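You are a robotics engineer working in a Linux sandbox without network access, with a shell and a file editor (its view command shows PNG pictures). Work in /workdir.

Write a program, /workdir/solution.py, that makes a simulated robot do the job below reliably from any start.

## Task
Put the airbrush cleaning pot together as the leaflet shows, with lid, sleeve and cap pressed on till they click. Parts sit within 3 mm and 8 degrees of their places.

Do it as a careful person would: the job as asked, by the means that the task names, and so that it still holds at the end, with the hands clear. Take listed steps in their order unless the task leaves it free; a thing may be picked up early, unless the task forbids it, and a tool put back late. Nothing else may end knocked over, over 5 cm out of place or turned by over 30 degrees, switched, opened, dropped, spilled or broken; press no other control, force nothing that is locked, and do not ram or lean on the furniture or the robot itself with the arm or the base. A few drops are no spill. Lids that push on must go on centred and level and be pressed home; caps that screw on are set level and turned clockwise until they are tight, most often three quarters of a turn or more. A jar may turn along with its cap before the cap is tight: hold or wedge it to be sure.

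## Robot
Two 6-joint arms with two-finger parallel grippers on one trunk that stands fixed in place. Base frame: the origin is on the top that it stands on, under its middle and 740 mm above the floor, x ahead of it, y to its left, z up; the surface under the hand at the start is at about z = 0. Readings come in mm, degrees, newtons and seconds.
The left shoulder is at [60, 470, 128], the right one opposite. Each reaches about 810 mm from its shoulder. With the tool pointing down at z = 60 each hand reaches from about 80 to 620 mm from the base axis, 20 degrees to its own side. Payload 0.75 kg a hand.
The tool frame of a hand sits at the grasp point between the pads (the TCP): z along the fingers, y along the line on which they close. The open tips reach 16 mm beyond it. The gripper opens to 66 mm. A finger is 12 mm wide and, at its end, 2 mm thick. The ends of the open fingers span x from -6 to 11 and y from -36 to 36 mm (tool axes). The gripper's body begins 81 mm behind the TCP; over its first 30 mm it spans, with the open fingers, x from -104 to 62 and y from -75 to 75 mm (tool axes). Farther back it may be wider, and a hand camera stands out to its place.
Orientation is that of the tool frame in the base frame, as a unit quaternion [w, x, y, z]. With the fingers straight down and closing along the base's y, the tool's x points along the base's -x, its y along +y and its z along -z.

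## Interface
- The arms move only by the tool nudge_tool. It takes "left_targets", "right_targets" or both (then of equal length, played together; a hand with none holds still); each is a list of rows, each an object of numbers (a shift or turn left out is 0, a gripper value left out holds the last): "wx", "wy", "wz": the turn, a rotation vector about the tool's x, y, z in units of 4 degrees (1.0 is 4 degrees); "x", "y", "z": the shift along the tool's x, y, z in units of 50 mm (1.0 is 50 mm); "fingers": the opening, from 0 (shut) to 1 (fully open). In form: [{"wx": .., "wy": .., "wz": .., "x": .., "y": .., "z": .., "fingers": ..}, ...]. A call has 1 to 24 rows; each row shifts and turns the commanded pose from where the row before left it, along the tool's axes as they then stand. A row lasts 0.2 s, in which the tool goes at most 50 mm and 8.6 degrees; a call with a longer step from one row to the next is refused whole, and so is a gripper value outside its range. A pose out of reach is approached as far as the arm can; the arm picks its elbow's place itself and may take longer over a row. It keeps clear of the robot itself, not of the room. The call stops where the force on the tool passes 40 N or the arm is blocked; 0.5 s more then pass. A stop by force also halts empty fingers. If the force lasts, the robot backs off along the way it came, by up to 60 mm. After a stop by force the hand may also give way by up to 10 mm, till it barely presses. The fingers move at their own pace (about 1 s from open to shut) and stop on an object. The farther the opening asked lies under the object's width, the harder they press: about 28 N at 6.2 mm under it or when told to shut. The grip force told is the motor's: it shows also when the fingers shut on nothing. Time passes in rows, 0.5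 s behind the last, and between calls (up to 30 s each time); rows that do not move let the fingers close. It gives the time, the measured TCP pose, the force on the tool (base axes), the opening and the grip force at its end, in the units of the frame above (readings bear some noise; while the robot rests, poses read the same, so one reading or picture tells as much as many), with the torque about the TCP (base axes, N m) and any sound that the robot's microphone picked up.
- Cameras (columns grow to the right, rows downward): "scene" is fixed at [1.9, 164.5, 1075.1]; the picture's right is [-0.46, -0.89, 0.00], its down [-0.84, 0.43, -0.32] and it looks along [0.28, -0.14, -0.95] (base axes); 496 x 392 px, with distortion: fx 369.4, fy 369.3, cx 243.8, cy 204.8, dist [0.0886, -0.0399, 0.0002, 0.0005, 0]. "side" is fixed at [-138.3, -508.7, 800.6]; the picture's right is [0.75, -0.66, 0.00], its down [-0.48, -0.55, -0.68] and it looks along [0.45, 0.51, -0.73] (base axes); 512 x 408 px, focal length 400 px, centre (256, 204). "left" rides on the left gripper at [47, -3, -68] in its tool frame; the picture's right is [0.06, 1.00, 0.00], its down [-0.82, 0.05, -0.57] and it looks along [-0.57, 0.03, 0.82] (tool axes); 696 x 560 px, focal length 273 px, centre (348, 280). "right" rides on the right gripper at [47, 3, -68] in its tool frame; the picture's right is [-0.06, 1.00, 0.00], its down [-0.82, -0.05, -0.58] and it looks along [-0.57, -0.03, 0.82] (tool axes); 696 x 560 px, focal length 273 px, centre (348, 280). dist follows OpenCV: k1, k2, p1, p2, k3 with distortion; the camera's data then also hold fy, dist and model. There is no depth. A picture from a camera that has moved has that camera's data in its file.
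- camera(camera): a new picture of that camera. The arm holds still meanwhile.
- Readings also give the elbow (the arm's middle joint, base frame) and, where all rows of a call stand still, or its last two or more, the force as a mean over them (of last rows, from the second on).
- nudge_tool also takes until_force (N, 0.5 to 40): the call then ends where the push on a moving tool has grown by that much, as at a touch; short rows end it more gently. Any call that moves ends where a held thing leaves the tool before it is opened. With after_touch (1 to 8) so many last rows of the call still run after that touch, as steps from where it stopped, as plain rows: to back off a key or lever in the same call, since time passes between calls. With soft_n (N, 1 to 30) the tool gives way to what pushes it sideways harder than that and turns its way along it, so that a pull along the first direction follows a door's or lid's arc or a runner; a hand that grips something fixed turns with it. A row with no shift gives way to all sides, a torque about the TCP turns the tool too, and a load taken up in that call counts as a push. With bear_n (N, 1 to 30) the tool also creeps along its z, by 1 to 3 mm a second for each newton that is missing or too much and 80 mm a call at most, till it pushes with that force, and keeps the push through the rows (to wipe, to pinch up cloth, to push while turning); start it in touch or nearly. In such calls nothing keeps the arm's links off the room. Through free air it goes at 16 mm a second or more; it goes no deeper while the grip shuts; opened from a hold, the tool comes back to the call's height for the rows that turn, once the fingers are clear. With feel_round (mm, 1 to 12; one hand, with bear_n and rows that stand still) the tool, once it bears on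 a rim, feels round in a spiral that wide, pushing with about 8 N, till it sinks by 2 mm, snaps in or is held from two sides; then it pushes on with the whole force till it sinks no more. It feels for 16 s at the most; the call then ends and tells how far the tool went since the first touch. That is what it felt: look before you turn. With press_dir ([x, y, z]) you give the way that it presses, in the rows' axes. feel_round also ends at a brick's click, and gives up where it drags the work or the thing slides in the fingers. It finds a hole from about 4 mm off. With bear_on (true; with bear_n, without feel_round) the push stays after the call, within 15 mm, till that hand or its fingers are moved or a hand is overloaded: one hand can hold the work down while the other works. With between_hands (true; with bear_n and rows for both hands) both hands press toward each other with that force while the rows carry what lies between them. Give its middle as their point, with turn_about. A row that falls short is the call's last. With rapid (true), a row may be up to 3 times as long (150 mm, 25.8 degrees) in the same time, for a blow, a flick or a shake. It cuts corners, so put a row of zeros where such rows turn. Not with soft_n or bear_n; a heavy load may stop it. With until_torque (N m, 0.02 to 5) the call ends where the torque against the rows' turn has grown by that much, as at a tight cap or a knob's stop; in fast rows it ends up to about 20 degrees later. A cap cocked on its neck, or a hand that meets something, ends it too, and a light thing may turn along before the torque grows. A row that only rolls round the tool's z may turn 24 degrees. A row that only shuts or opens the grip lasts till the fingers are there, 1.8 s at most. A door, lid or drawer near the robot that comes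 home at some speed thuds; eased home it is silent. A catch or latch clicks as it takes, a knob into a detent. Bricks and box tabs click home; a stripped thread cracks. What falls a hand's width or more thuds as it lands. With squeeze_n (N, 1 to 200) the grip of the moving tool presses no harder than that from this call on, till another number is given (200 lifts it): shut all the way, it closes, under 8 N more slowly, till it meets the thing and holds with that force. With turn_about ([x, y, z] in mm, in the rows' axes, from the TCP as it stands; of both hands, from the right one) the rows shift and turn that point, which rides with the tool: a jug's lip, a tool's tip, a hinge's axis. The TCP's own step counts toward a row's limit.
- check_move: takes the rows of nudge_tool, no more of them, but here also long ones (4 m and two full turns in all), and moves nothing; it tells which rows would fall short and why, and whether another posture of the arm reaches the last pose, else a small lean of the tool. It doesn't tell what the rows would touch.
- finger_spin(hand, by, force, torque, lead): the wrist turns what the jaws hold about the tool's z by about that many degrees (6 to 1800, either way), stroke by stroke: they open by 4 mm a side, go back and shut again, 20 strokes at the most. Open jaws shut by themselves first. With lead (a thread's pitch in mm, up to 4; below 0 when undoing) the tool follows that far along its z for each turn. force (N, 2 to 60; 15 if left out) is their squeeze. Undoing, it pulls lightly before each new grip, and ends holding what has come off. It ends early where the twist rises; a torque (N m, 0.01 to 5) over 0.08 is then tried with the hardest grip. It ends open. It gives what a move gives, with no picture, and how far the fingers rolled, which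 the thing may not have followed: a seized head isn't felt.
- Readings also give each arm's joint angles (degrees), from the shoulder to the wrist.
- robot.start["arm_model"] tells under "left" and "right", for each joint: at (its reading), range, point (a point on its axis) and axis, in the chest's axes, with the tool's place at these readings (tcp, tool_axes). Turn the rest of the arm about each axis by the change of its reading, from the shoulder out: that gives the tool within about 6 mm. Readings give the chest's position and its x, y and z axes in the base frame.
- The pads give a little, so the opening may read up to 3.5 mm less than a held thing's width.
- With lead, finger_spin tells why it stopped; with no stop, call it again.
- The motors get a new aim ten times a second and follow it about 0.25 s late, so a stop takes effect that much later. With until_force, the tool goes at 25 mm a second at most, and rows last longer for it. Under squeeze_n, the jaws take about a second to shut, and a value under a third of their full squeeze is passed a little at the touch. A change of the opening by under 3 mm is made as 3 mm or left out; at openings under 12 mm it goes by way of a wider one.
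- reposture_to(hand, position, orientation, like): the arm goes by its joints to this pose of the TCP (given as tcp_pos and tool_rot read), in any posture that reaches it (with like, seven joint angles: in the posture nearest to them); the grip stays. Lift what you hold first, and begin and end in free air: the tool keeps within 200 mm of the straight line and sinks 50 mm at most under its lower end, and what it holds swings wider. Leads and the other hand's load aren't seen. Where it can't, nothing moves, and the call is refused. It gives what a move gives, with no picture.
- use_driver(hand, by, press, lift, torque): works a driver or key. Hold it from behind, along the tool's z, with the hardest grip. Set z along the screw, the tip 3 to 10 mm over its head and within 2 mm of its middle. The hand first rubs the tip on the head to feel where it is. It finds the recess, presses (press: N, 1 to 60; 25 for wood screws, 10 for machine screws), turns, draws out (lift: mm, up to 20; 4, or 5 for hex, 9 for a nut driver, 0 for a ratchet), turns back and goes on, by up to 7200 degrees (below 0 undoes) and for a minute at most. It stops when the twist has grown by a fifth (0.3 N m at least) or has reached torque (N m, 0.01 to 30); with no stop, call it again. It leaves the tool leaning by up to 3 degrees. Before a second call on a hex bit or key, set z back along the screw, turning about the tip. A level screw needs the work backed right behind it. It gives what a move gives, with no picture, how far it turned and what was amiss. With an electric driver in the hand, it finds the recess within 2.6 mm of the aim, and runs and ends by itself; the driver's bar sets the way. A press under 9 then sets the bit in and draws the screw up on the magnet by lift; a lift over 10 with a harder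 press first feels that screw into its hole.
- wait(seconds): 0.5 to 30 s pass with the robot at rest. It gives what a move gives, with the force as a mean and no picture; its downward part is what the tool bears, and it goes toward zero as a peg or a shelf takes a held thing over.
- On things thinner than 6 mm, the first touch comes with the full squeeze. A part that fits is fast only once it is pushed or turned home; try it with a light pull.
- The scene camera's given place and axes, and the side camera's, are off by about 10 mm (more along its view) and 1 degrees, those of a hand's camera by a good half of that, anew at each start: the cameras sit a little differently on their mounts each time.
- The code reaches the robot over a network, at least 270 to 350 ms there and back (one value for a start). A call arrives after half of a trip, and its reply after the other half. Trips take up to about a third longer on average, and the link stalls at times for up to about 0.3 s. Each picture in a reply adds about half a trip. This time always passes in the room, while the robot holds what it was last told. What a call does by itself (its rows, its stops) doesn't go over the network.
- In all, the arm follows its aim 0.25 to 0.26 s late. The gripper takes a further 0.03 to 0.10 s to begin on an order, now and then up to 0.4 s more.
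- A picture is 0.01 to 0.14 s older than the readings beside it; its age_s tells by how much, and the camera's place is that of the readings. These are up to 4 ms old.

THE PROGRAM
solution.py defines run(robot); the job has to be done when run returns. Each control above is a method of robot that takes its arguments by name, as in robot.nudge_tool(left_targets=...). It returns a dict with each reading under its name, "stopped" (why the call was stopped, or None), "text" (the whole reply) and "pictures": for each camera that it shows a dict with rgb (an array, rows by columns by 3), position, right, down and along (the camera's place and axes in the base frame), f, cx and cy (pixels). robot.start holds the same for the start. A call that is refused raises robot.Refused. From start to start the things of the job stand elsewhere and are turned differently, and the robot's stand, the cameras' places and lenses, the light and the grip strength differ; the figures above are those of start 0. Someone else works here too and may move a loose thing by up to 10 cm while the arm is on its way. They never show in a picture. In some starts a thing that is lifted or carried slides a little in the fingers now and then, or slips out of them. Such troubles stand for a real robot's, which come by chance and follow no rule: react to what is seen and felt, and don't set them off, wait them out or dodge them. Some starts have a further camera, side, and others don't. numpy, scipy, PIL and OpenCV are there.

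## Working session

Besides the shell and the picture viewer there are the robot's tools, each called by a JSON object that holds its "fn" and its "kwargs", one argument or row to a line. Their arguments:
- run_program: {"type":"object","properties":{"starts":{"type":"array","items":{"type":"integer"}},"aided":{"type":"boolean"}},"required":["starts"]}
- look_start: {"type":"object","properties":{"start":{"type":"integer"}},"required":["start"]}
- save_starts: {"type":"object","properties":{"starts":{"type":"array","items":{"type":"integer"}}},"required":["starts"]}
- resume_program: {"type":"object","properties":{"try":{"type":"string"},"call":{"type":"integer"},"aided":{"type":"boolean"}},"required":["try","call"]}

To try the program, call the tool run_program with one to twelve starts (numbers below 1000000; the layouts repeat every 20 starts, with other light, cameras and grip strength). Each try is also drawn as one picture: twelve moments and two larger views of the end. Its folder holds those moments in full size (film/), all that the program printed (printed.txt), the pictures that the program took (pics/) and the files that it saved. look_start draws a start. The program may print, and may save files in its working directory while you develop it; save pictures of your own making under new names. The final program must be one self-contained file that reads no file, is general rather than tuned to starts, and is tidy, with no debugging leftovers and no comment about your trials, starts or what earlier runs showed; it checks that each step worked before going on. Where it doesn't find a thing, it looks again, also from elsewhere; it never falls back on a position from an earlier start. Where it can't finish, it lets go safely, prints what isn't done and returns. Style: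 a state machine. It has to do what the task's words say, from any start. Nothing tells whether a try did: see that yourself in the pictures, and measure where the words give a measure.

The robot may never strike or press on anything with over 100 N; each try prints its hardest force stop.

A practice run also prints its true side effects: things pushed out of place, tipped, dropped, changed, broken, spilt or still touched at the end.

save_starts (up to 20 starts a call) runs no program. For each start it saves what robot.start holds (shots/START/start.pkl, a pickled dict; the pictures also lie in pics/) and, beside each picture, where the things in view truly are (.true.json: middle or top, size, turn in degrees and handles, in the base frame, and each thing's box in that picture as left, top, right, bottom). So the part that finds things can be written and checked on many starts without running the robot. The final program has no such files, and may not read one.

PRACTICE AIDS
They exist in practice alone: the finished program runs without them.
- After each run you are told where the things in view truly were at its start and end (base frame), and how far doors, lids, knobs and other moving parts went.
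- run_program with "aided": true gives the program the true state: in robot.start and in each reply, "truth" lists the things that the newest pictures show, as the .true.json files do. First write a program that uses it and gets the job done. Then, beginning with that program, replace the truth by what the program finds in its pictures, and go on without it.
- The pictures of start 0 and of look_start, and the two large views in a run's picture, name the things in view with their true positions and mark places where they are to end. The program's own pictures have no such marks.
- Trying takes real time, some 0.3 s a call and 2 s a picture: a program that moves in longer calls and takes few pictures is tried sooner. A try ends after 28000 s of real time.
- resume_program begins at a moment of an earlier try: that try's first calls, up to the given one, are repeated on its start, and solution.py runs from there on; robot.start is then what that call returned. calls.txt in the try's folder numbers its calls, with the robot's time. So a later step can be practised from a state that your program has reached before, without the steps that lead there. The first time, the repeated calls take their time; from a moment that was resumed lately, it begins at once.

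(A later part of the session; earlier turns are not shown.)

View /workdir/pics/g1.png

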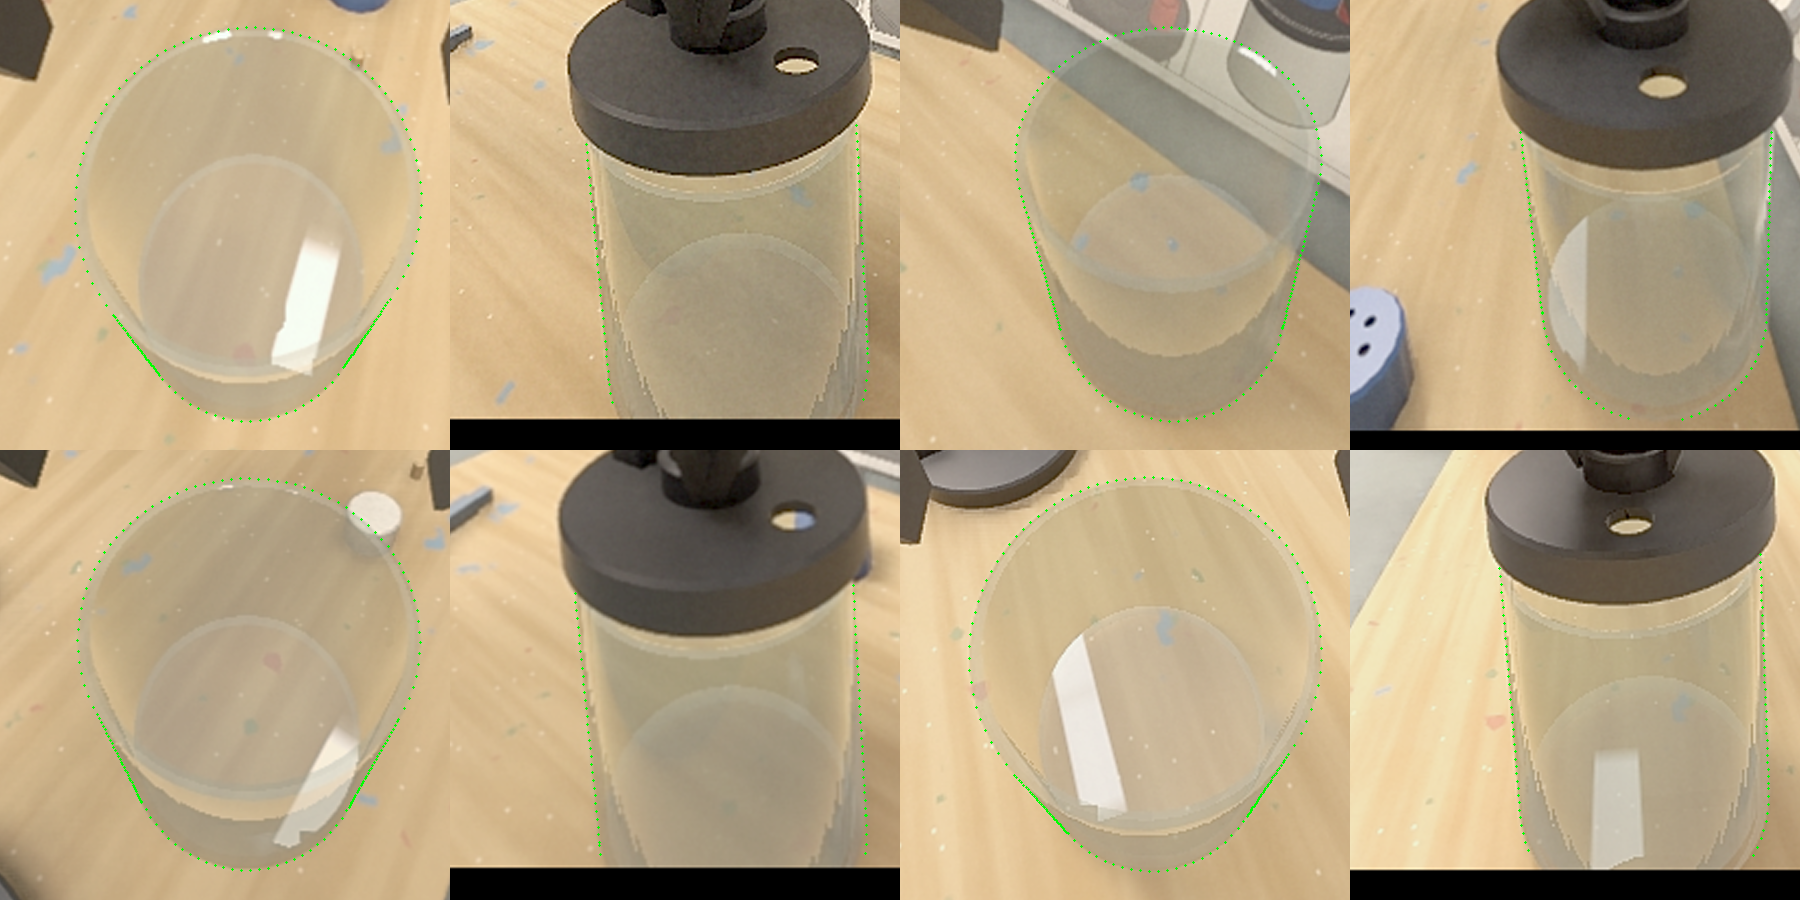

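```bash
cd /workdir && wc -l src/*.py && cat src/i_job.py
```

```text
  100 src/a_geometry.py
   88 src/b_chain.py
  237 src/c_camera.py
  149 src/d_calibration.py
  171 src/e_arm.py
  162 src/f_parts.py
  208 src/g_finding.py
  307 src/h_planning.py
  553 src/i_job.py
 1975 total
# ---------------------------------------------------------------------------- looking and reaching

# Places over the board's middle (x, y toward the arm's side, z), azimuth, lean and roll of the first pictures.
SURVEY = np.array([(0, 230, 200, 40, -10, 0), (-20, 190, 145, -20, -22, 8), (40, 130, 150, 55, 15, -10),
                   (-40, 70, 150, -35, 10, 0), (20, 10, 190, 0, 25, 12), (-10, -20, 160, 35, 40, 0),
                   (30, 110, 200, 10, -6, -10)])
# Places, in the board's axes, that are looked at in turn for a thing that is missing.
SWEEP = [(0, 0), (0, 220), (0, -220), (-170, 130), (-170, -130), (40, 420), (40, -420), (130, 120), (130, -120)]
ON_JAR = (3, 3, 1.0, 0.6, 0.6, 3)
SHIFTED = (2, 2, 1.0, 0.1, 0.1, 0.2)
IN_SEAT = (0.7, 0.7, 4, 3, 3, 3)


class Worker:
    """Knows where the things are and what is in the hand, and keeps that up to date."""

    def __init__(self, robot):
        self.link = Link(robot)
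        self.arms = [Arm(self.link, side) for side in SIDES]
        self.room = self.part = self.plan = self.held = None
        self.done, self.lost, self.placed = [], {}, False

    @property
    def pot(self):
        """The part by which the pot is known."""
        return LID if self.done or self.placed else JAR

    def lid(self):
        """The shape by which the lid on the jar is known, and the parts that may hide it."""
        places = self.room.places
        if REST not in self.done:
            return LID, self.room.others(LID)
        members = [(part, inverse(places[LID]) @ places[part]) for part in self.done]
        return Assembly(LID, members), self.room.others(*self.done)

    def free_arms(self):
        return [arm for arm in self.arms if self.held is None or arm is not self.plan.arm]

    def move(self, arm, target):
        load = None if arm in self.free_arms() else (self.part, self.held)
        arm.follow(self.room.route(arm, target, load), 0.7 if load else 1.0, pause=2)

    def park(self, *arms):
        for arm in arms:
            target = pose((260, 410 * arm.way, 260), hand_axes(-20 * arm.way))
            if gap(arm.tool, target)[0] < 30:
                continue
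            if self.room:
                self.move(arm, target)
            else:
                arm.line(shifted(arm.tool, EZ * max(0, 260 - arm.tool[2, 3])))
                arm.follow([arm.rig.joints(target)])

    def look_round(self, arm, middle, rise):
        """Takes pictures of the board from many postures, and finds from them how the camera sits on the hand."""
        readings, pictures = [], []
        for x, y, z, azimuth, lean, roll in SURVEY:
            place = np.array([middle[0] + x, middle[1] + arm.way * y, z + rise])
            axes = hand_axes(heading(place - arm.chain.shoulder) + arm.way * azimuth, lean) @ about(0, arm.way * roll)
            arm.follow([arm.rig.joints(pose(place, axes))], pause=2)
            readings.append(read_pose(self.link.reply, arm.side))
            pictures.append(self.link.picture(arm.side))
        self.park(arm)
        arm.rig.fit_readings(readings, pictures)
        views = [View(picture, arm.rig) for picture in pictures]
        arm.rig.gains *= balance(views)
        if not arm.rig.fit_fingers(views):
            raise Trouble(f"the {arm.side} camera does not show its fingers")
        return views

    def look_at(self, point, distance, **wishes):
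        """A view of a point from a free hand."""
        arm, tool = self.room.viewpoint(self.free_arms(), point, distance, **wishes)
        if arm.opening < OPEN - 4:
            arm.fingers(OPEN)
        self.move(arm, tool)
        return arm.look()

    def lose(self, part, place=None):
        """Notes that a thing has to be looked for.  The pot still counts as standing in the way."""
        self.lost[part] = apply(self.room.places[part] if place is None else place, part.middle)
        if part is not self.pot:
            self.room.places.pop(part, None)

    def note(self, part, place):
        self.lost.pop(part, None)
        if part is LID and part is self.pot:
            self.room.move_pot(place, self.done)
        else:
            self.room.places[part] = place

    def search(self, part, views, near, reach):
        """The best sighting of a thing within reach of a point."""
        room = self.room
        if part is LID and part is self.pot:
            return search(self.lid()[0], views, room.board, near, reach, rise=STEPS[LID].seat[2])
        return search(part, views, room.board, near, reach, room.others(part))

    def accept(self, part, seen):
        """Notes where a thing is, if the sighting shows it."""
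        if seen.worth:
            self.note(part, seen.place)
        return seen.worth > 0

    def spot(self, part, view):
        """Sharpens a loose thing's pose from a close view.  If it is gone, it counts as lost."""
        before = self.room.places[part]
        seen = sighting(part, before, [view], STANDING, self.room.others(part), 8)
        if seen.worth < 0.85:
            seen.worth *= 1.05
            seen = max(seen, self.search(part, [view], before[:3, 3], 130))
        if seen.worth: show("spot", part, seen.place, [view], self.room.others(part), seen.worth, *gap(seen.place, before))  # DEV
        if not self.accept(part, seen):
            self.lose(part)

    def locate(self, part):
        """Looks for a lost thing: twice where it was last, then all over the bench."""
        last, views = self.room.board.under(self.lost[part]), []
        for point in [last, last] + [apply(self.room.board.frame, np.r_[place, 0]) for place in SWEEP]:
            try:
                views.append(self.look_at(point + EZ * 20, 250, unlike=views[-1:], through=(JAR,)))
            except Trouble:
                continue
            if len(views) > 1 and self.accept(part, self.search(part, views[-3:], point, 200)):
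                return
        raise Trouble(f"the {part.name} was not found")

    def shape(self):
        """The held part's shape in the grip."""
        step = STEPS[self.part]
        return Squashed(self.part, min(1, (self.plan.arm.opening + 0.7) / step.width)) if step.soft else self.part

    def gripping(self):
        width = STEPS[self.part].width
        return 0.55 * width < self.plan.arm.opening < width + 3.5

    def check_hold(self, views):
        """Updates the held part's pose in the hand; the first view is that hand's own."""
        if not self.gripping():
            raise Trouble(f"the {self.part.name} is not in the hand")
        shape, tool, others = self.shape(), views[0].tool, self.room.others()
        spread = (1.5, 0.3, 1.5, 0.3, 4, 0.3) if self.part is REST else (1.5, 0.3, 1.5, 1, 4, 3)
        fits = [fit(shape, self.held, views, spread, others, tool, 5)]
        if fits[0][1] < 0.8:
            pivots = pose(FINGERTIPS, about(1, np.arange(-24, 25, 3))) @ pose(-FINGERTIPS)
            shifts = level_grid((0, 0), 9, 1.0, 0).reshape(-1, 3)[:, [0, 2, 1]] @ tool[:3, :3].T
            for place in Matcher(shape, views, others).best(tool @ pivots @ self.held, shifts, 3, 2):
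                fits.append(fit(shape, inverse(tool) @ place, views, spread, others, tool, 4))
        held, share = max(fits, key=lambda found: found[1])
        for view in views: show("held", shape, tool @ held, [view], others, [round(f[1], 2) for f in fits], deviation(self.grasp0 @ held), self.plan.arm.opening, self.link.reply[self.plan.arm.side + "_grip_force"])  # DEV
        if share < 0.4:
            raise Trouble(f"the {self.part.name} does not show as it was gripped")
        self.held = held

    def check_pot(self, views, extra=()):
        """Updates the pose of the lid, once it is on the jar, and of all that is joined to it."""
        before, (lid, others) = self.room.places[LID], self.lid()
        others += extra
        fits = [fit(lid, before, views, ON_JAR, others, reach=10)]
        if fits[0][1] < 0.8:
            turned = before @ pose(axes=about(2, np.arange(-20, 21, 4)))
            for place in Matcher(lid, views, others).best(turned, level_grid((0, 0), 15, 1.5, 0).reshape(-1, 3), 2):
                fits.append(fit(lid, place, views, ON_JAR, others))
        place, share = max(fits, key=lambda found: found[1])
        show("lid", lid, place, views, others, [round(f[1], 2) for f in fits], deviation(inverse(before) @ place))  # DEV
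        if share < 0.55:
            self.lose(LID)
            raise Trouble("the pot is not where it was")
        self.note(LID, place)

    def measure(self):
        """Looks with both hands at the held part and its seat.  The lid, which both see, ties the views together."""
        arm, room = self.plan.arm, self.room
        arm.relax()
        views = own, side = arm.look(), room.other(arm).look()
        side.screens = [(Hand(arm.opening), own.tool)]
        if self.part is LID:
            self.check_hold([own])
            lid, others = own.tool @ self.held, room.others()
        else:
            load = (self.shape(), own.tool @ self.held)
            self.check_pot(views, [load])
            others = room.others(LID) + [load]
            lid = fit(LID, room.places[LID], [own], SHIFTED, others, reach=5)[0]
            self.note(LID, lid)
        seen, share = fit(LID, lid, [side], (4, 4, 3, 0.6, 0.6, 0.6), others, reach=10)
        show("side", LID, seen, [side], others, share, deviation(inverse(lid) @ seen))  # DEV
        if share > 0.55:
            side.correct(lid @ inverse(seen))
        if self.part is not LID:
            self.check_hold(views if share > 0.55 else [own])
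            return
        jar, share = fit(JAR, room.places[JAR], [side], (4, 4, 1.5, 0.4, 0.4, 1), others + [(LID, lid)])
        show("jar", JAR, jar, [side], others + [(LID, lid)], share, deviation(inverse(room.places[JAR]) @ jar))  # DEV
        if share < 0.45:
            self.lose(JAR)
            raise Trouble("the jar is not where it was")
        self.note(JAR, jar)

    def seats(self):
        """The poses in which the part would be in its place.  The lid is turned as the leaflet shows it."""
        step = STEPS[self.part]
        base = self.room.places[step.base]
        if self.part is LID:
            return pose(base[:3, 3] + step.seat, self.room.board.frame[:3, :3] @ about(2, np.array([-90.0])))
        return base @ pose(step.seat, about(2, np.arange(0, 360, self.part.symmetry or 10.0)))

    def seat(self, part, like):
        """The part's pose in its place, turned as nearly as may be like the given one."""
        step = STEPS[part]
        base = self.room.places[step.base]
        spin = heading(like[:3, 0]) - heading(base[:3, 0])
        return base @ pose(step.seat, about(2, 180 * np.round(spin / 180) if part is REST else spin))

    def goal(self):
        """The pose that the held part is to come to."""
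        if self.plan.aside:
            return self.plan.goal
        return self.seat(self.part, self.plan.goal @ self.plan.grasp @ self.held)

    def tool_at(self, height, offset=(0, 0)):
        """The tool's pose that holds the part so high over its goal."""
        return shifted(self.goal(), np.r_[offset, height]) @ inverse(self.held)

    def height(self):
        """How high the held part is over its goal."""
        return (self.plan.arm.tool @ self.held)[2, 3] - self.goal()[2, 3]

    def cocked(self):
        """Whether the held part is the lid, and has caught on one side of the jar's rim and tipped in the fingers."""
        if self.part is not LID:
            return False
        self.check_hold([self.plan.arm.look()])
        return angle_between((self.plan.arm.tool @ self.held)[:3, 2], EZ) > 3

    def sitting(self, part, view):
        """A part's pose in the axes of its seat, as a view shows it; None if it is not in the seat at all."""
        room = self.room
        if part is not LID:
            self.check_pot([view])
            room.places[part] = self.seat(part, room.places[part])
        seat, others = self.seat(part, room.places[part]), room.others(part)
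        spread = (3, 3, 3, 4, 4, 5) if part is LID else IN_SEAT
        fits = [fit(part, shifted(seat, EZ * rise), [view], spread, others, reach=6) for rise in (0, 4, 8)]
        place, share = max(fits, key=lambda found: found[1])
        miss = inverse(seat) @ place
        show("sits", part, place, [view], others, [round(f[1], 2) for f in fits], deviation(miss))  # DEV
        if share < 0.55 or angle_between(miss[:3, 2], EZ) > (12 if part is LID else 7) or miss[2, 3] > STEPS[part].entry - 2:
            return None
        if part is LID:
            room.places[LID] = seat
            room.move_pot(seat @ pose(miss[:3, 3] * (1, 1, 0), about(2, heading(miss[:3, 0]))), self.done)
        return miss

    def examine(self, part):
        """Looks at a part in its seat, from up to three sides if need be, and tells how it sits."""
        views = []
        for _ in range(3):
            top = apply(self.room.places[part], EZ * part.height * 0.8)
            views.append(self.look_at(top, 150, lean=25, unlike=views, through=(part,)))
            miss = self.sitting(part, views[-1])
            if miss is not None:
                return miss
        return None


# ---------------------------------------------------------------------------- the job

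class Job(Worker):
    """The state machine: each state is a method that returns the next one."""

    MOST_TROUBLES, MOST_PICKS, MOST_PRESSES = 14, 7, 6
    PRESSES = [12, 18, 22, 26, 29, 32, 35, 38, 41, 44]
    AIMS = [(0, 0), (-0.5, 0), (-0.5, 0.5), (-0.5, 0), (0, 0.5), (-1, 0), (-0.5, -0.5), (0.5, 0), (-1, 0.5), (0, -0.5)] * 2

    def __init__(self, robot):
        super().__init__(robot)
        self.troubles = self.picks = self.setbacks = self.landings = self.presses = self.clicks = 0
        self.miss = None

    def work(self, state):
        while state:
            checkpoint(self, state)  # DEV
            try:
                state = state()
            except (Trouble, ValueError, cv2.error) as trouble:
                log("TROUBLE", repr(trouble), "" if isinstance(trouble, Trouble) else traceback.format_exc())  # DEV
                print(f"{state.__name__}: {trouble}")
                self.troubles += 1
                state = self.recover if self.troubles < self.MOST_TROUBLES else self.finish

    def survey(self):
        """Calibrates the arms and cameras on the board, and finds the things on it."""
        self.park(*self.arms)
        scene = [View(self.link.picture("scene"))]
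        balance(scene)
        middle = Board(scene).middle
        views = [view for arm in self.arms for view in self.look_round(arm, middle, 12 * (self.troubles % 4))]
        if not Calibration([arm.rig for arm in self.arms], middle).fit(views):
            raise Trouble("the pictures of the board do not agree")
        self.room = Room(Board(views), self.arms)
        board = self.room.board
        for part in (JAR, *STEPS):
            sightings = (self.search(part, latest, board.middle, board.HALF + 60) for latest in (views, views[7:]))
            if not any(self.accept(part, seen) for seen in sightings):
                self.lost[part] = board.middle
        return self.find

    def find(self):
        """Finds the pot and the part that is due, if they are lost."""
        self.part = next((part for part in STEPS if part not in self.done), None)
        for part in (self.pot, self.part):
            if part in self.lost:
                self.locate(part)
        if self.held is not None:
            self.park(*self.free_arms())
            return self.carry
        return self.check if self.placed else self.approach if self.part else self.inspect

    def approach(self):
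        """Plans the grasp, and looks at the part from just above it."""
        part, room = self.part, self.room
        if self.picks >= self.MOST_PICKS:
            return self.finish
        if part is LID:
            self.spot(JAR, self.look_at(apply(room.places[JAR], EZ * 70), 170, lean=10, through=(JAR,)))
        for _ in range(4):
            if self.pot in self.lost or part in self.lost:
                return self.find
            self.plan = plan = make_plan(room, part, self.seats())
            before = room.places[part] = plan.origin
            log("plan", part.name, plan.arm.side, plan.cost, plan.aside, describe(plan.arm, before @ plan.grasp), describe(plan.arm, plan.goal @ plan.grasp))  # DEV
            self.park(room.other(plan.arm))
            self.move(plan.arm, shifted(before @ plan.grasp, EZ * 38))
            plan.arm.fingers(OPEN)
            self.spot(part, plan.arm.look())
            if part in room.places and max(gap(before, room.places[part])) < 6:
                return self.pick
        raise Trouble(f"the {part.name} does not stay where it is seen")

    def pick(self):
        part, step, arm = self.part, STEPS[self.part], self.plan.arm
        place = self.plan.origin = self.room.places[part]
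        target = place @ self.plan.grasp
        self.picks, self.setbacks, self.landings = self.picks + 1, 0, 0
        arm.fingers(step.opening)
        arm.line(shifted(target, EZ * 14), 0.5)
        arm.settle(shifted(target, EZ * 14), within=(1.5, 1.5, 4))
        arm.line(shifted(target, EZ * 1.5), 0.3)
        miss = arm.settle(target, within=(1.2, 1.2, 1.2))
        if size(miss) < 4:
            arm.fingers(0, step.squeeze)
        log("grip", miss, arm.opening, self.link.reply[arm.side + "_grip_force"], arm.force)  # DEV
        if not self.gripping():
            arm.shunned.append(target)
            self.lose(part)
            raise Trouble(f"the fingers have missed the {part.name}")
        self.held = inverse(arm.tool) @ self.room.places.pop(part)
        self.held[1, 3] -= apply(self.held, EZ * step.grip)[1]
        self.grasp0 = inverse(self.held)  # DEV
        arm.line(shifted(arm.tool, EZ * 40), 0.4, pause=2)
        self.check_hold([arm.look()])
        return self.carry

    def carry(self):
        arm = self.plan.arm
        self.move(arm, self.tool_at(30 if self.plan.aside else STEPS[self.part].clear + 26))
        view = arm.look()
        self.check_hold([view])
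        if self.plan.aside:
            return self.set_down
        if self.part is not LID:
            self.check_pot([view], [(self.shape(), view.tool @ self.held)])
        return self.aim

    def set_down(self):
        """Lays the part on the board, to take it again in another way."""
        arm = self.plan.arm
        arm.line(self.tool_at(6), 0.3)
        arm.lower(self.tool_at(0), self.held[:3, 3], 0)
        self.let_go(arm.tool @ self.held)
        self.note(self.part, self.plan.goal)
        return self.approach

    def aim(self):
        """Brings the other hand's camera up, and the part close over its seat."""
        step, arm, room = STEPS[self.part], self.plan.arm, self.room
        mouth = apply(self.goal(), EZ * (step.entry + 4))
        watcher, tool = room.viewpoint([room.other(arm)], mouth, 190 if self.part is LID else 150, 25,
                                       unlike=[arm], through=(LID, JAR))
        log("watch", describe(watcher, tool), size((tool @ watcher.rig.mount())[:3, 3] - mouth))  # DEV
        watcher.fingers(OPEN)
        self.move(watcher, tool)
        arm.line(self.tool_at(step.clear + 10), 0.3, pause=2)
        self.clicks = self.link.clicks
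        return self.insert

    def insert(self):
        """Lowers the part into its seat.  Where it lands on the rim, it is lifted to be measured again."""
        step, arm = STEPS[self.part], self.plan.arm
        where = lambda: deviation(inverse(self.goal()) @ arm.tool @ self.held)  # DEV
        self.measure()
        foot = self.held[:3, 3]
        arm.lower(self.tool_at(0, self.AIMS[self.landings]), foot, step.entry)
        M = np.array(DEVS["trace"])[:, :3] + (*self.AIMS[self.landings], 0); k = np.argmax(M[:, 2] < step.entry + 0.5)  # DEV
        log("peck", self.AIMS[self.landings], len(M), *M[max(k - 1, 0):k + 2], "end", where(), arm.force)  # DEV
        while 3 < (height := self.height()) < step.entry + 0.1:
            arm.push(foot, range(6, step.coax + 1, 4), lambda: self.height() < height - 1.5)
            log("pushed", where(), arm.force)  # DEV
            if self.height() > height - 1.5:
                break
            arm.lower(shifted(arm.tool, EZ * -self.height()), foot, step.entry)
            log("lowered", where(), arm.force)  # DEV
        if self.height() < step.entry - 4.5 and not self.cocked():
            return self.release
        arm.line(shifted(arm.tool, EZ * (step.clear + 10 - self.height())), 0.2, pause=2)
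        self.landings += 1
        if self.landings < len(self.AIMS):
            return self.insert
        self.plan.turn_back()
        raise Trouble(f"the {self.part.name} does not go into its place")

    def let_go(self, place):
        """Opens the fingers and draws them away.  If something keeps them from opening, they rise a little first."""
        step, arm = STEPS[self.part], self.plan.arm
        for _ in range(4):
            gripped = arm.opening
            arm.relax()
            arm.fingers(step.opening)
            if arm.opening > step.width + 2:
                break
            log("JAM", arm.opening)  # DEV
            arm.fingers(gripped, 5)
            arm.line(shifted(arm.tool, EZ * 3), 0.2)
        else:
            raise Trouble(f"the fingers do not come off the {self.part.name}")
        self.held, self.room.places[self.part] = None, place
        arm.line(arm.tool @ pose(EZ * -24), 0.5)
        arm.line(shifted(arm.tool, EZ * 25), 0.7)

    def release(self):
        """Lets the part go in its seat.  The light pot has followed the hand sideways."""
        part, arm, room = self.part, self.plan.arm, self.room
        place, seat = arm.tool @ self.held, self.goal()
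        drift = (place[:3, 3] - seat[:3, 3]) * (1, 1, 0)
        self.let_go(shifted(seat, drift))
        room.move_pot(shifted(room.places[LID], drift * (part is not LID)), self.done)
        self.placed = True
        self.park(room.other(arm))
        return self.check

    def check(self):
        """Sees how the part sits.  It has to be pressed if it stands proud, or has not clicked."""
        part = self.part
        self.miss = self.examine(part)
        truth(self)  # DEV
        if self.miss is None:
            self.placed, self.presses = False, 0
            self.lose(part)
            raise Trouble(f"the {part.name} does not sit in its place")
        if self.miss[2, 3] < (3.5 if STEPS[part].clicks else 2) and (self.link.clicks > self.clicks or not STEPS[part].clicks):
            return self.tick_off
        return self.press if self.presses < self.MOST_PRESSES else self.finish

    def press_point(self):
        """Where the part is pressed, in its axes: in the middle, or a cocked lid on its high side beside the fittings."""
        point, normal = EZ * STEPS[self.part].press[0], self.miss[:3, 2]
        if self.part is LID and angle_between(normal, EZ) > 2.5:
            side = heading(-normal)
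            return point + about(2, np.copysign(np.clip(abs(side), 35, 145), side))[:, 0] * 35
        return point

    def press(self):
        """Presses the part home with the fingertips; one that clicks ever harder until it does."""
        part, step, room = self.part, STEPS[self.part], self.room
        point, opening = self.press_point(), step.press[1]
        proud = max((apply(self.miss, point) - point)[2], 0)
        arm, tool, tip = room.press_pose(part, apply(room.places[part], point), opening)
        log("press", arm.side, describe(arm, tool), point)  # DEV
        self.presses += 1
        self.park(room.other(arm))
        self.move(arm, shifted(tool, EZ * 35))
        arm.fingers(OPEN)
        self.sitting(part, arm.look())
        tool = shifted(tool, apply(room.places[part], point) - apply(tool, tip))
        arm.fingers(opening, 10)
        arm.line(shifted(tool, EZ * (proud + 12)), 0.3)
        arm.lower(tool, tip, proud + 1)
        log("touch", apply(arm.tool, tip) - apply(tool, tip), arm.force)  # DEV
        if step.clicks:
            arm.push(tip, self.PRESSES[:self.presses + 6], lambda: self.link.clicks > self.clicks)
        else:
            arm.push(tip, range(4, 4 + 3 * self.presses, 3), lambda: apply(arm.tool, tip)[2] < apply(tool, tip)[2] + 0.5)
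        log("pressed", apply(arm.tool, tip) - apply(tool, tip), arm.force)  # DEV
        arm.line(shifted(tool, EZ * 35), 0.3)
        arm.shunned.append(tool)
        return self.check

    def tick_off(self):
        print(f"the {self.part.name} is in its place")
        self.done.append(self.part)
        self.picks, self.presses, self.placed = 0, 0, False
        for arm in self.arms:
            arm.shunned.clear()
        return self.find

    def inspect(self):
        """Sees that the parts which the hands have worked beside still sit in their places."""
        for part in (SLEEVE, REST):
            miss = self.examine(part)
            if miss is None or miss[2, 3] > 3.5:
                self.done.remove(part)
                self.part, self.placed, self.clicks = part, True, self.link.clicks
                return self.check
        return self.finish

    def recover(self):
        """After a step that has failed: sees what is still in the hand, and gets the hands clear."""
        self.link.call("wait", seconds=1.0)
        if not self.room:
            return self.survey
        if self.held is not None and not self.gripping():
            self.lose(self.part, self.plan.arm.tool @ self.held)
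            self.held = None
        self.setbacks += 1
        if self.held is not None and self.setbacks == 3:
            self.plan.turn_back()
        for arm in self.arms:
            if self.room.clearance(arm, arm.joints[None], arm.opening)[0] < 15 or arm not in self.free_arms():
                if arm in self.free_arms():
                    arm.fingers(arm.opening + 10)
                arm.line(shifted(arm.tool, EZ * 30), 0.4)
        return self.find

    def finish(self):
        """Lays down what is still in the hand, draws the arms back, and tells what is not done."""
        try:
            if self.held is not None:
                self.plan.turn_back()
                self.park(*self.free_arms())
                self.move(self.plan.arm, self.tool_at(30))
                self.set_down()
            self.park(*self.arms)
        except Trouble as trouble:
            print(f"the arms are not drawn back: {trouble}")
        left = [part.name for part in STEPS if part not in self.done]
        print("not done: " + ", ".join(left) if left else "the pot is put together")
        truth(self)  # DEV


def run(robot):
    job = Job(robot)
    job.work(job.survey)
```

```bash
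cd /workdir && cat src/g_finding.py
```

```text
# ---------------------------------------------------------------------------- finding the parts

STANDING = (6, 6, 0.6, 0.4, 0.4, 10)
ANY_WAY = (4, 4, 4, 8, 8, 8)


def overhead(views, images, places):
    """Mean of the views' images at places in the room, and the weight of the views that show each place."""
    total, weights = 0, 1e-6
    for view, image in zip(views, images):
        local = apply(inverse(view.camera), places)
        weight = sample(view.clear(), view.lens.pixels(local)) * (local[..., 2] > 30) / (1 + (size(local) / 300) ** 4)
        total, weights = total + weight * sample(image, view.lens.pixels(local)), weights + weight
    return (total / weights).astype(np.float32), weights


def level_grid(middle, reach, step, height):
    xs, ys = (np.arange(-half, half + 0.01, step) + at for at, half in zip(middle, np.broadcast_to(reach, 2)))
    return np.stack(np.broadcast_arrays(xs[:, None], ys, height), -1)


BENCH = level_grid((340, 0), (300, 480), 3, BOARD_Z)


def balance(views):
    """Scales one camera's colours so that the board, the warmest large thing on the bench, comes out as WOOD."""
    images = [np.dstack([view.rgb, view.burnt]) for view in views]
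    channels = [overhead(views, [image[..., index] for image in images], BENCH) for index in range(4)]
    colours = np.dstack([channel for channel, _ in channels])[channels[0][1] > 1e-4]
    if len(colours) < 7000:
        raise Trouble("the bench is not in view")
    warmth = (colours[:, 0] + colours[:, 1] + 40) / (colours[:, 2] + 20)
    warm = colours[warmth > np.quantile(warmth, 0.75)]
    gains = WOOD / np.median(warm[warm[:, 3] <= np.quantile(warm[:, 3], 0.05), :3], 0)
    for view in views:
        view.rgb *= gains
    return gains


class Board:
    """The work board, found as the largest patch of wood in front of the robot."""

    HALF = np.array([145, 340])

    def __init__(self, views):
        wood = overhead(views, [view.wood() for view in views], BENCH)[0] > 0.25
        wood = cv2.morphologyEx(wood.astype(np.uint8), cv2.MORPH_OPEN, np.ones((5, 5), np.uint8))
        count, labels, stats, _ = cv2.connectedComponentsWithStats(wood)
        if count < 2 or stats[1:, cv2.CC_STAT_AREA].max() < 7000:
            raise Trouble("the work board was not found")
        patch = BENCH[labels == 1 + stats[1:, cv2.CC_STAT_AREA].argmax()]
        middle, _, angle = cv2.minAreaRect(patch[:, :2].astype(np.float32))
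        self.middle = np.r_[middle, BOARD_Z]
        self.frame = pose(self.middle, about(2, (angle + 45) % 90 - 45))

    def beyond(self, points):
        """How far points lie beyond the board's edge, seen from above."""
        return (np.abs(apply(inverse(self.frame), points)[..., :2]) - self.HALF).max(-1)

    def before_leaflet(self, points):
        """About how far points lie in front of the leaflet, which leans back behind the board."""
        return 166 + 0.2 * points[..., 2] - (points - self.middle) @ self.frame[:3, 0]

    def under(self, point):
        """The point of the board or the table that lies under this one."""
        return np.r_[point[:2], BOARD_Z * (self.beyond(point) < 0)]


def edge_image(part, view):
    """The channels in which the part's edges show: glass only takes the warmth out of what lies behind it."""
    image = blur(view.rgb, 0.6)
    return np.dstack([2.5 * (image[..., 0] - image[..., 2]), image[..., 0]]) if part is JAR else image


def seen_outline(part, place, view, others):
    points, tangents = part.outline(apply(inverse(place), view.camera[:3, 3]))
    shown = view.shows(apply(place, points), others)
    return points[shown], tangents[shown]


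def nudged(place, change, pivot):
    """The pose shifted, and turned about a point that is given in its own axes."""
    centre = apply(place, pivot)
    return pose(centre + change[..., :3], turn(change[..., 3:])) @ pose(-centre) @ place


def fit(part, place, views, spread, others=(), base=np.eye(4), reach=8):
    """Lays the part's outline on the edges in the views.  Returns its pose and the share of the outline found.

    The pose, and the spread that it may be off by, are given in the axes of base.
    """
    images = [edge_image(part, view) for view in views]
    change, found = np.zeros(6), np.zeros(0)
    for span in (reach, reach, reach * 0.6, 3, 2, 2):
        tries = nudged(place, change + np.vstack([np.zeros(6), np.eye(6) * 0.01]), part.middle)
        slopes, misses, weights = [], [], []
        for view, image in zip(views, images):
            points, tangents = seen_outline(part, base @ tries[0], view, others)
            frames = inverse(view.camera) @ base @ tries
            pixels, normals = outline_pixels(view.lens, frames[0], points, tangents)
            steps = np.arange(-span - 0.75, span + 0.8, 0.25)
            profile = sample(image, pixels[:, None] + steps[:, None] * normals[:, None])
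            contrast = size(profile[:, 6:] - profile[:, :-6]) / (size(profile.mean(1, keepdims=True)) + 30)
            offsets, strength = peak(np.minimum(contrast, 0.1 + contrast / 2) / (1 + (steps[3:-3] / span) ** 2 / 2), steps[3:-3])
            slopes.append(np.sum((view.lens.pixels(apply(frames[1:], points)) - pixels) * normals, 2).T / 0.01)
            misses.append(offsets)
            weights.append(np.clip(strength / 0.06 - 0.35, 0, 1))
        misses, weights = np.concatenate(misses), np.concatenate(weights)
        change += robust_step(np.vstack(slopes), misses, weights, span / 5, 1.5 / np.array(spread), -change)
        found = (np.abs(misses) < 1.0) * weights
    return nudged(place, change, part.middle), found.sum() / max(len(found), 24)


class Matcher:
    """Scores many poses of a part at once, by the edges of its colour that its outline would lie on."""

    def __init__(self, part, views, others=()):
        self.part, self.views, self.others, self.tensors = part, views, others, []
        for view in views:
            image = blur(np.dstack([view.tones * np.float32((2, 2, 0.6)), part.likeness(view)]), 1.0)
            dx, dy = (cv2.Sobel(image, -1, *order) / 8 for order in ((1, 0), (0, 1)))
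            self.tensors.append(blur(np.dstack([(dx * dx).sum(2), 2 * (dx * dy).sum(2), (dy * dy).sum(2)]), 1.0))

    def scores(self, place, shifts):
        total, count = np.zeros(len(shifts)), 0
        for view, tensor in zip(self.views, self.tensors):
            points, tangents = seen_outline(self.part, place, view, self.others)
            points, tangents = (values[::1 + len(points) // 110] for values in (points, tangents))
            x, y = outline_pixels(view.lens, inverse(view.camera) @ place, points, tangents)[1].T
            entries = sample(tensor, view.pixels(apply(place, points) + shifts[:, None]))
            across = np.sum(entries * np.c_[x * x, x * y, y * y], 2)
            strength = np.sqrt(np.maximum(1.5 * across - 0.5 * (entries[..., 0] + entries[..., 2]), 0))
            total, count = total + (strength / (strength + 0.05)).sum(1), count + len(points)
        return total / max(count, 30)

    def best(self, places, shifts, count, apart=5.0):
        """The best few of the poses that are turned well apart, each with its best shift."""
        scores, chosen = np.array([self.scores(place, shifts) for place in places]), []
        for index in np.argsort(-scores.max(1)):
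            if len(chosen) < count and all(gap(places[index], other)[1] > apart for other in chosen):
                chosen.append(shifted(places[index], shifts[scores[index].argmax()]))
        return chosen


def colour_match(part, place, views, others=()):
    """How well the colour suits the part where it would be seen."""
    inner = apply(place, part.skin + (part.middle - part.skin) * 0.25)
    inner = inner[part.distance(apply(inverse(place), inner)) < 0]
    values = np.concatenate([sample(part.likeness(view), view.pixels(inner[view.shows(inner, others)])) for view in views])
    return values.sum() / max(len(values), 10)


@dataclass
class Sighting:
    """A pose of a part, and how well the pictures bear it out: about 1 at best, 0 if they do not show the part."""

    place: np.ndarray = None
    worth: float = 0.0

    def __lt__(self, other):
        return self.worth < other.worth


def sighting(part, place, views, spread, others=(), reach=5):
    """Fits a pose and judges it.  Glass takes its colour from what lies behind it, so its outline may do."""
    place, share = fit(part, place, views, spread, others, reach=reach)
    colour = colour_match(part, place, views, others)
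    if share > 0.5: log("     sight",part.name,place[:3,3],round(heading(place[:3,2] if abs(place[2,2])<.5 else place[:3,0])),round(angle_between(place[:3,2],EZ)),round(share,2),round(colour,2))  # DEV
    return Sighting(place, (0.8 * share + 0.2 * colour) * (share > 0.55 and colour > 0.3 or part is JAR and share > 0.7))


def suspects(part, views, board, near, reach, rise):
    """The places within reach of a point where the views show most of the part's colour."""
    width = min(part.radius, part.height / 2 + 20) if part is not REST else 14
    places = level_grid(near, reach, 2.5, 0.0)
    places[..., 2] = BOARD_Z + rise + min(width, part.height) * 0.6
    likeness, weights = overhead(views, [part.likeness(view) for view in views], places)
    likeness *= np.minimum(weights / 0.2, 1)
    score = (blur(likeness, width / 4.5) - blur(likeness, width / 1.5)) * np.where(board.beyond(places) < -8, 1, 0.4)
    score *= board.before_leaflet(places) > 0
    tops = (score == cv2.dilate(score, np.ones((11, 11), np.uint8))) & (score > 0.04)
    return [board.under(place) + EZ * rise for place in places[tops][np.argsort(-score[tops])[:3]]]


def best_views(views, point, count):
    """The views that show a point from nearest by."""
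    around = point + np.vstack([np.eye(3), -np.eye(3)]) * 14
    worth = [view.shows(around).mean() ** 2 / size(view.camera[:3, 3] - point) for view in views]
    return [views[index] for index in np.argsort(worth)[::-1][:count] if worth[index] > 0]


def search(part, views, board, near, reach, others=(), rise=0.0):
    """The best sighting of a part that lies level within reach of a point, so high over the board."""
    best = Sighting()
    for spot in suspects(part, views, board, near, reach, rise):
        close = best_views(views, spot + EZ * part.height / 3, 3)
        if not close:
            continue
        places = [part.lying(spot, yaw, tilt) for tilt in part.tilts
                  for yaw in (range(0, 360, 10) if tilt == 90 or part.symmetry else [0])]
        shifts = level_grid((0, 0), 8 + part.radius / 3, 1.5 + part.radius / 60, 0.0).reshape(-1, 3)
        for place in Matcher(part, close, others).best(places, shifts, 4, 15):
            best = max(best, sighting(part, place, close, STANDING, others))
        if best.worth > 0.7:
            break
    return best
```

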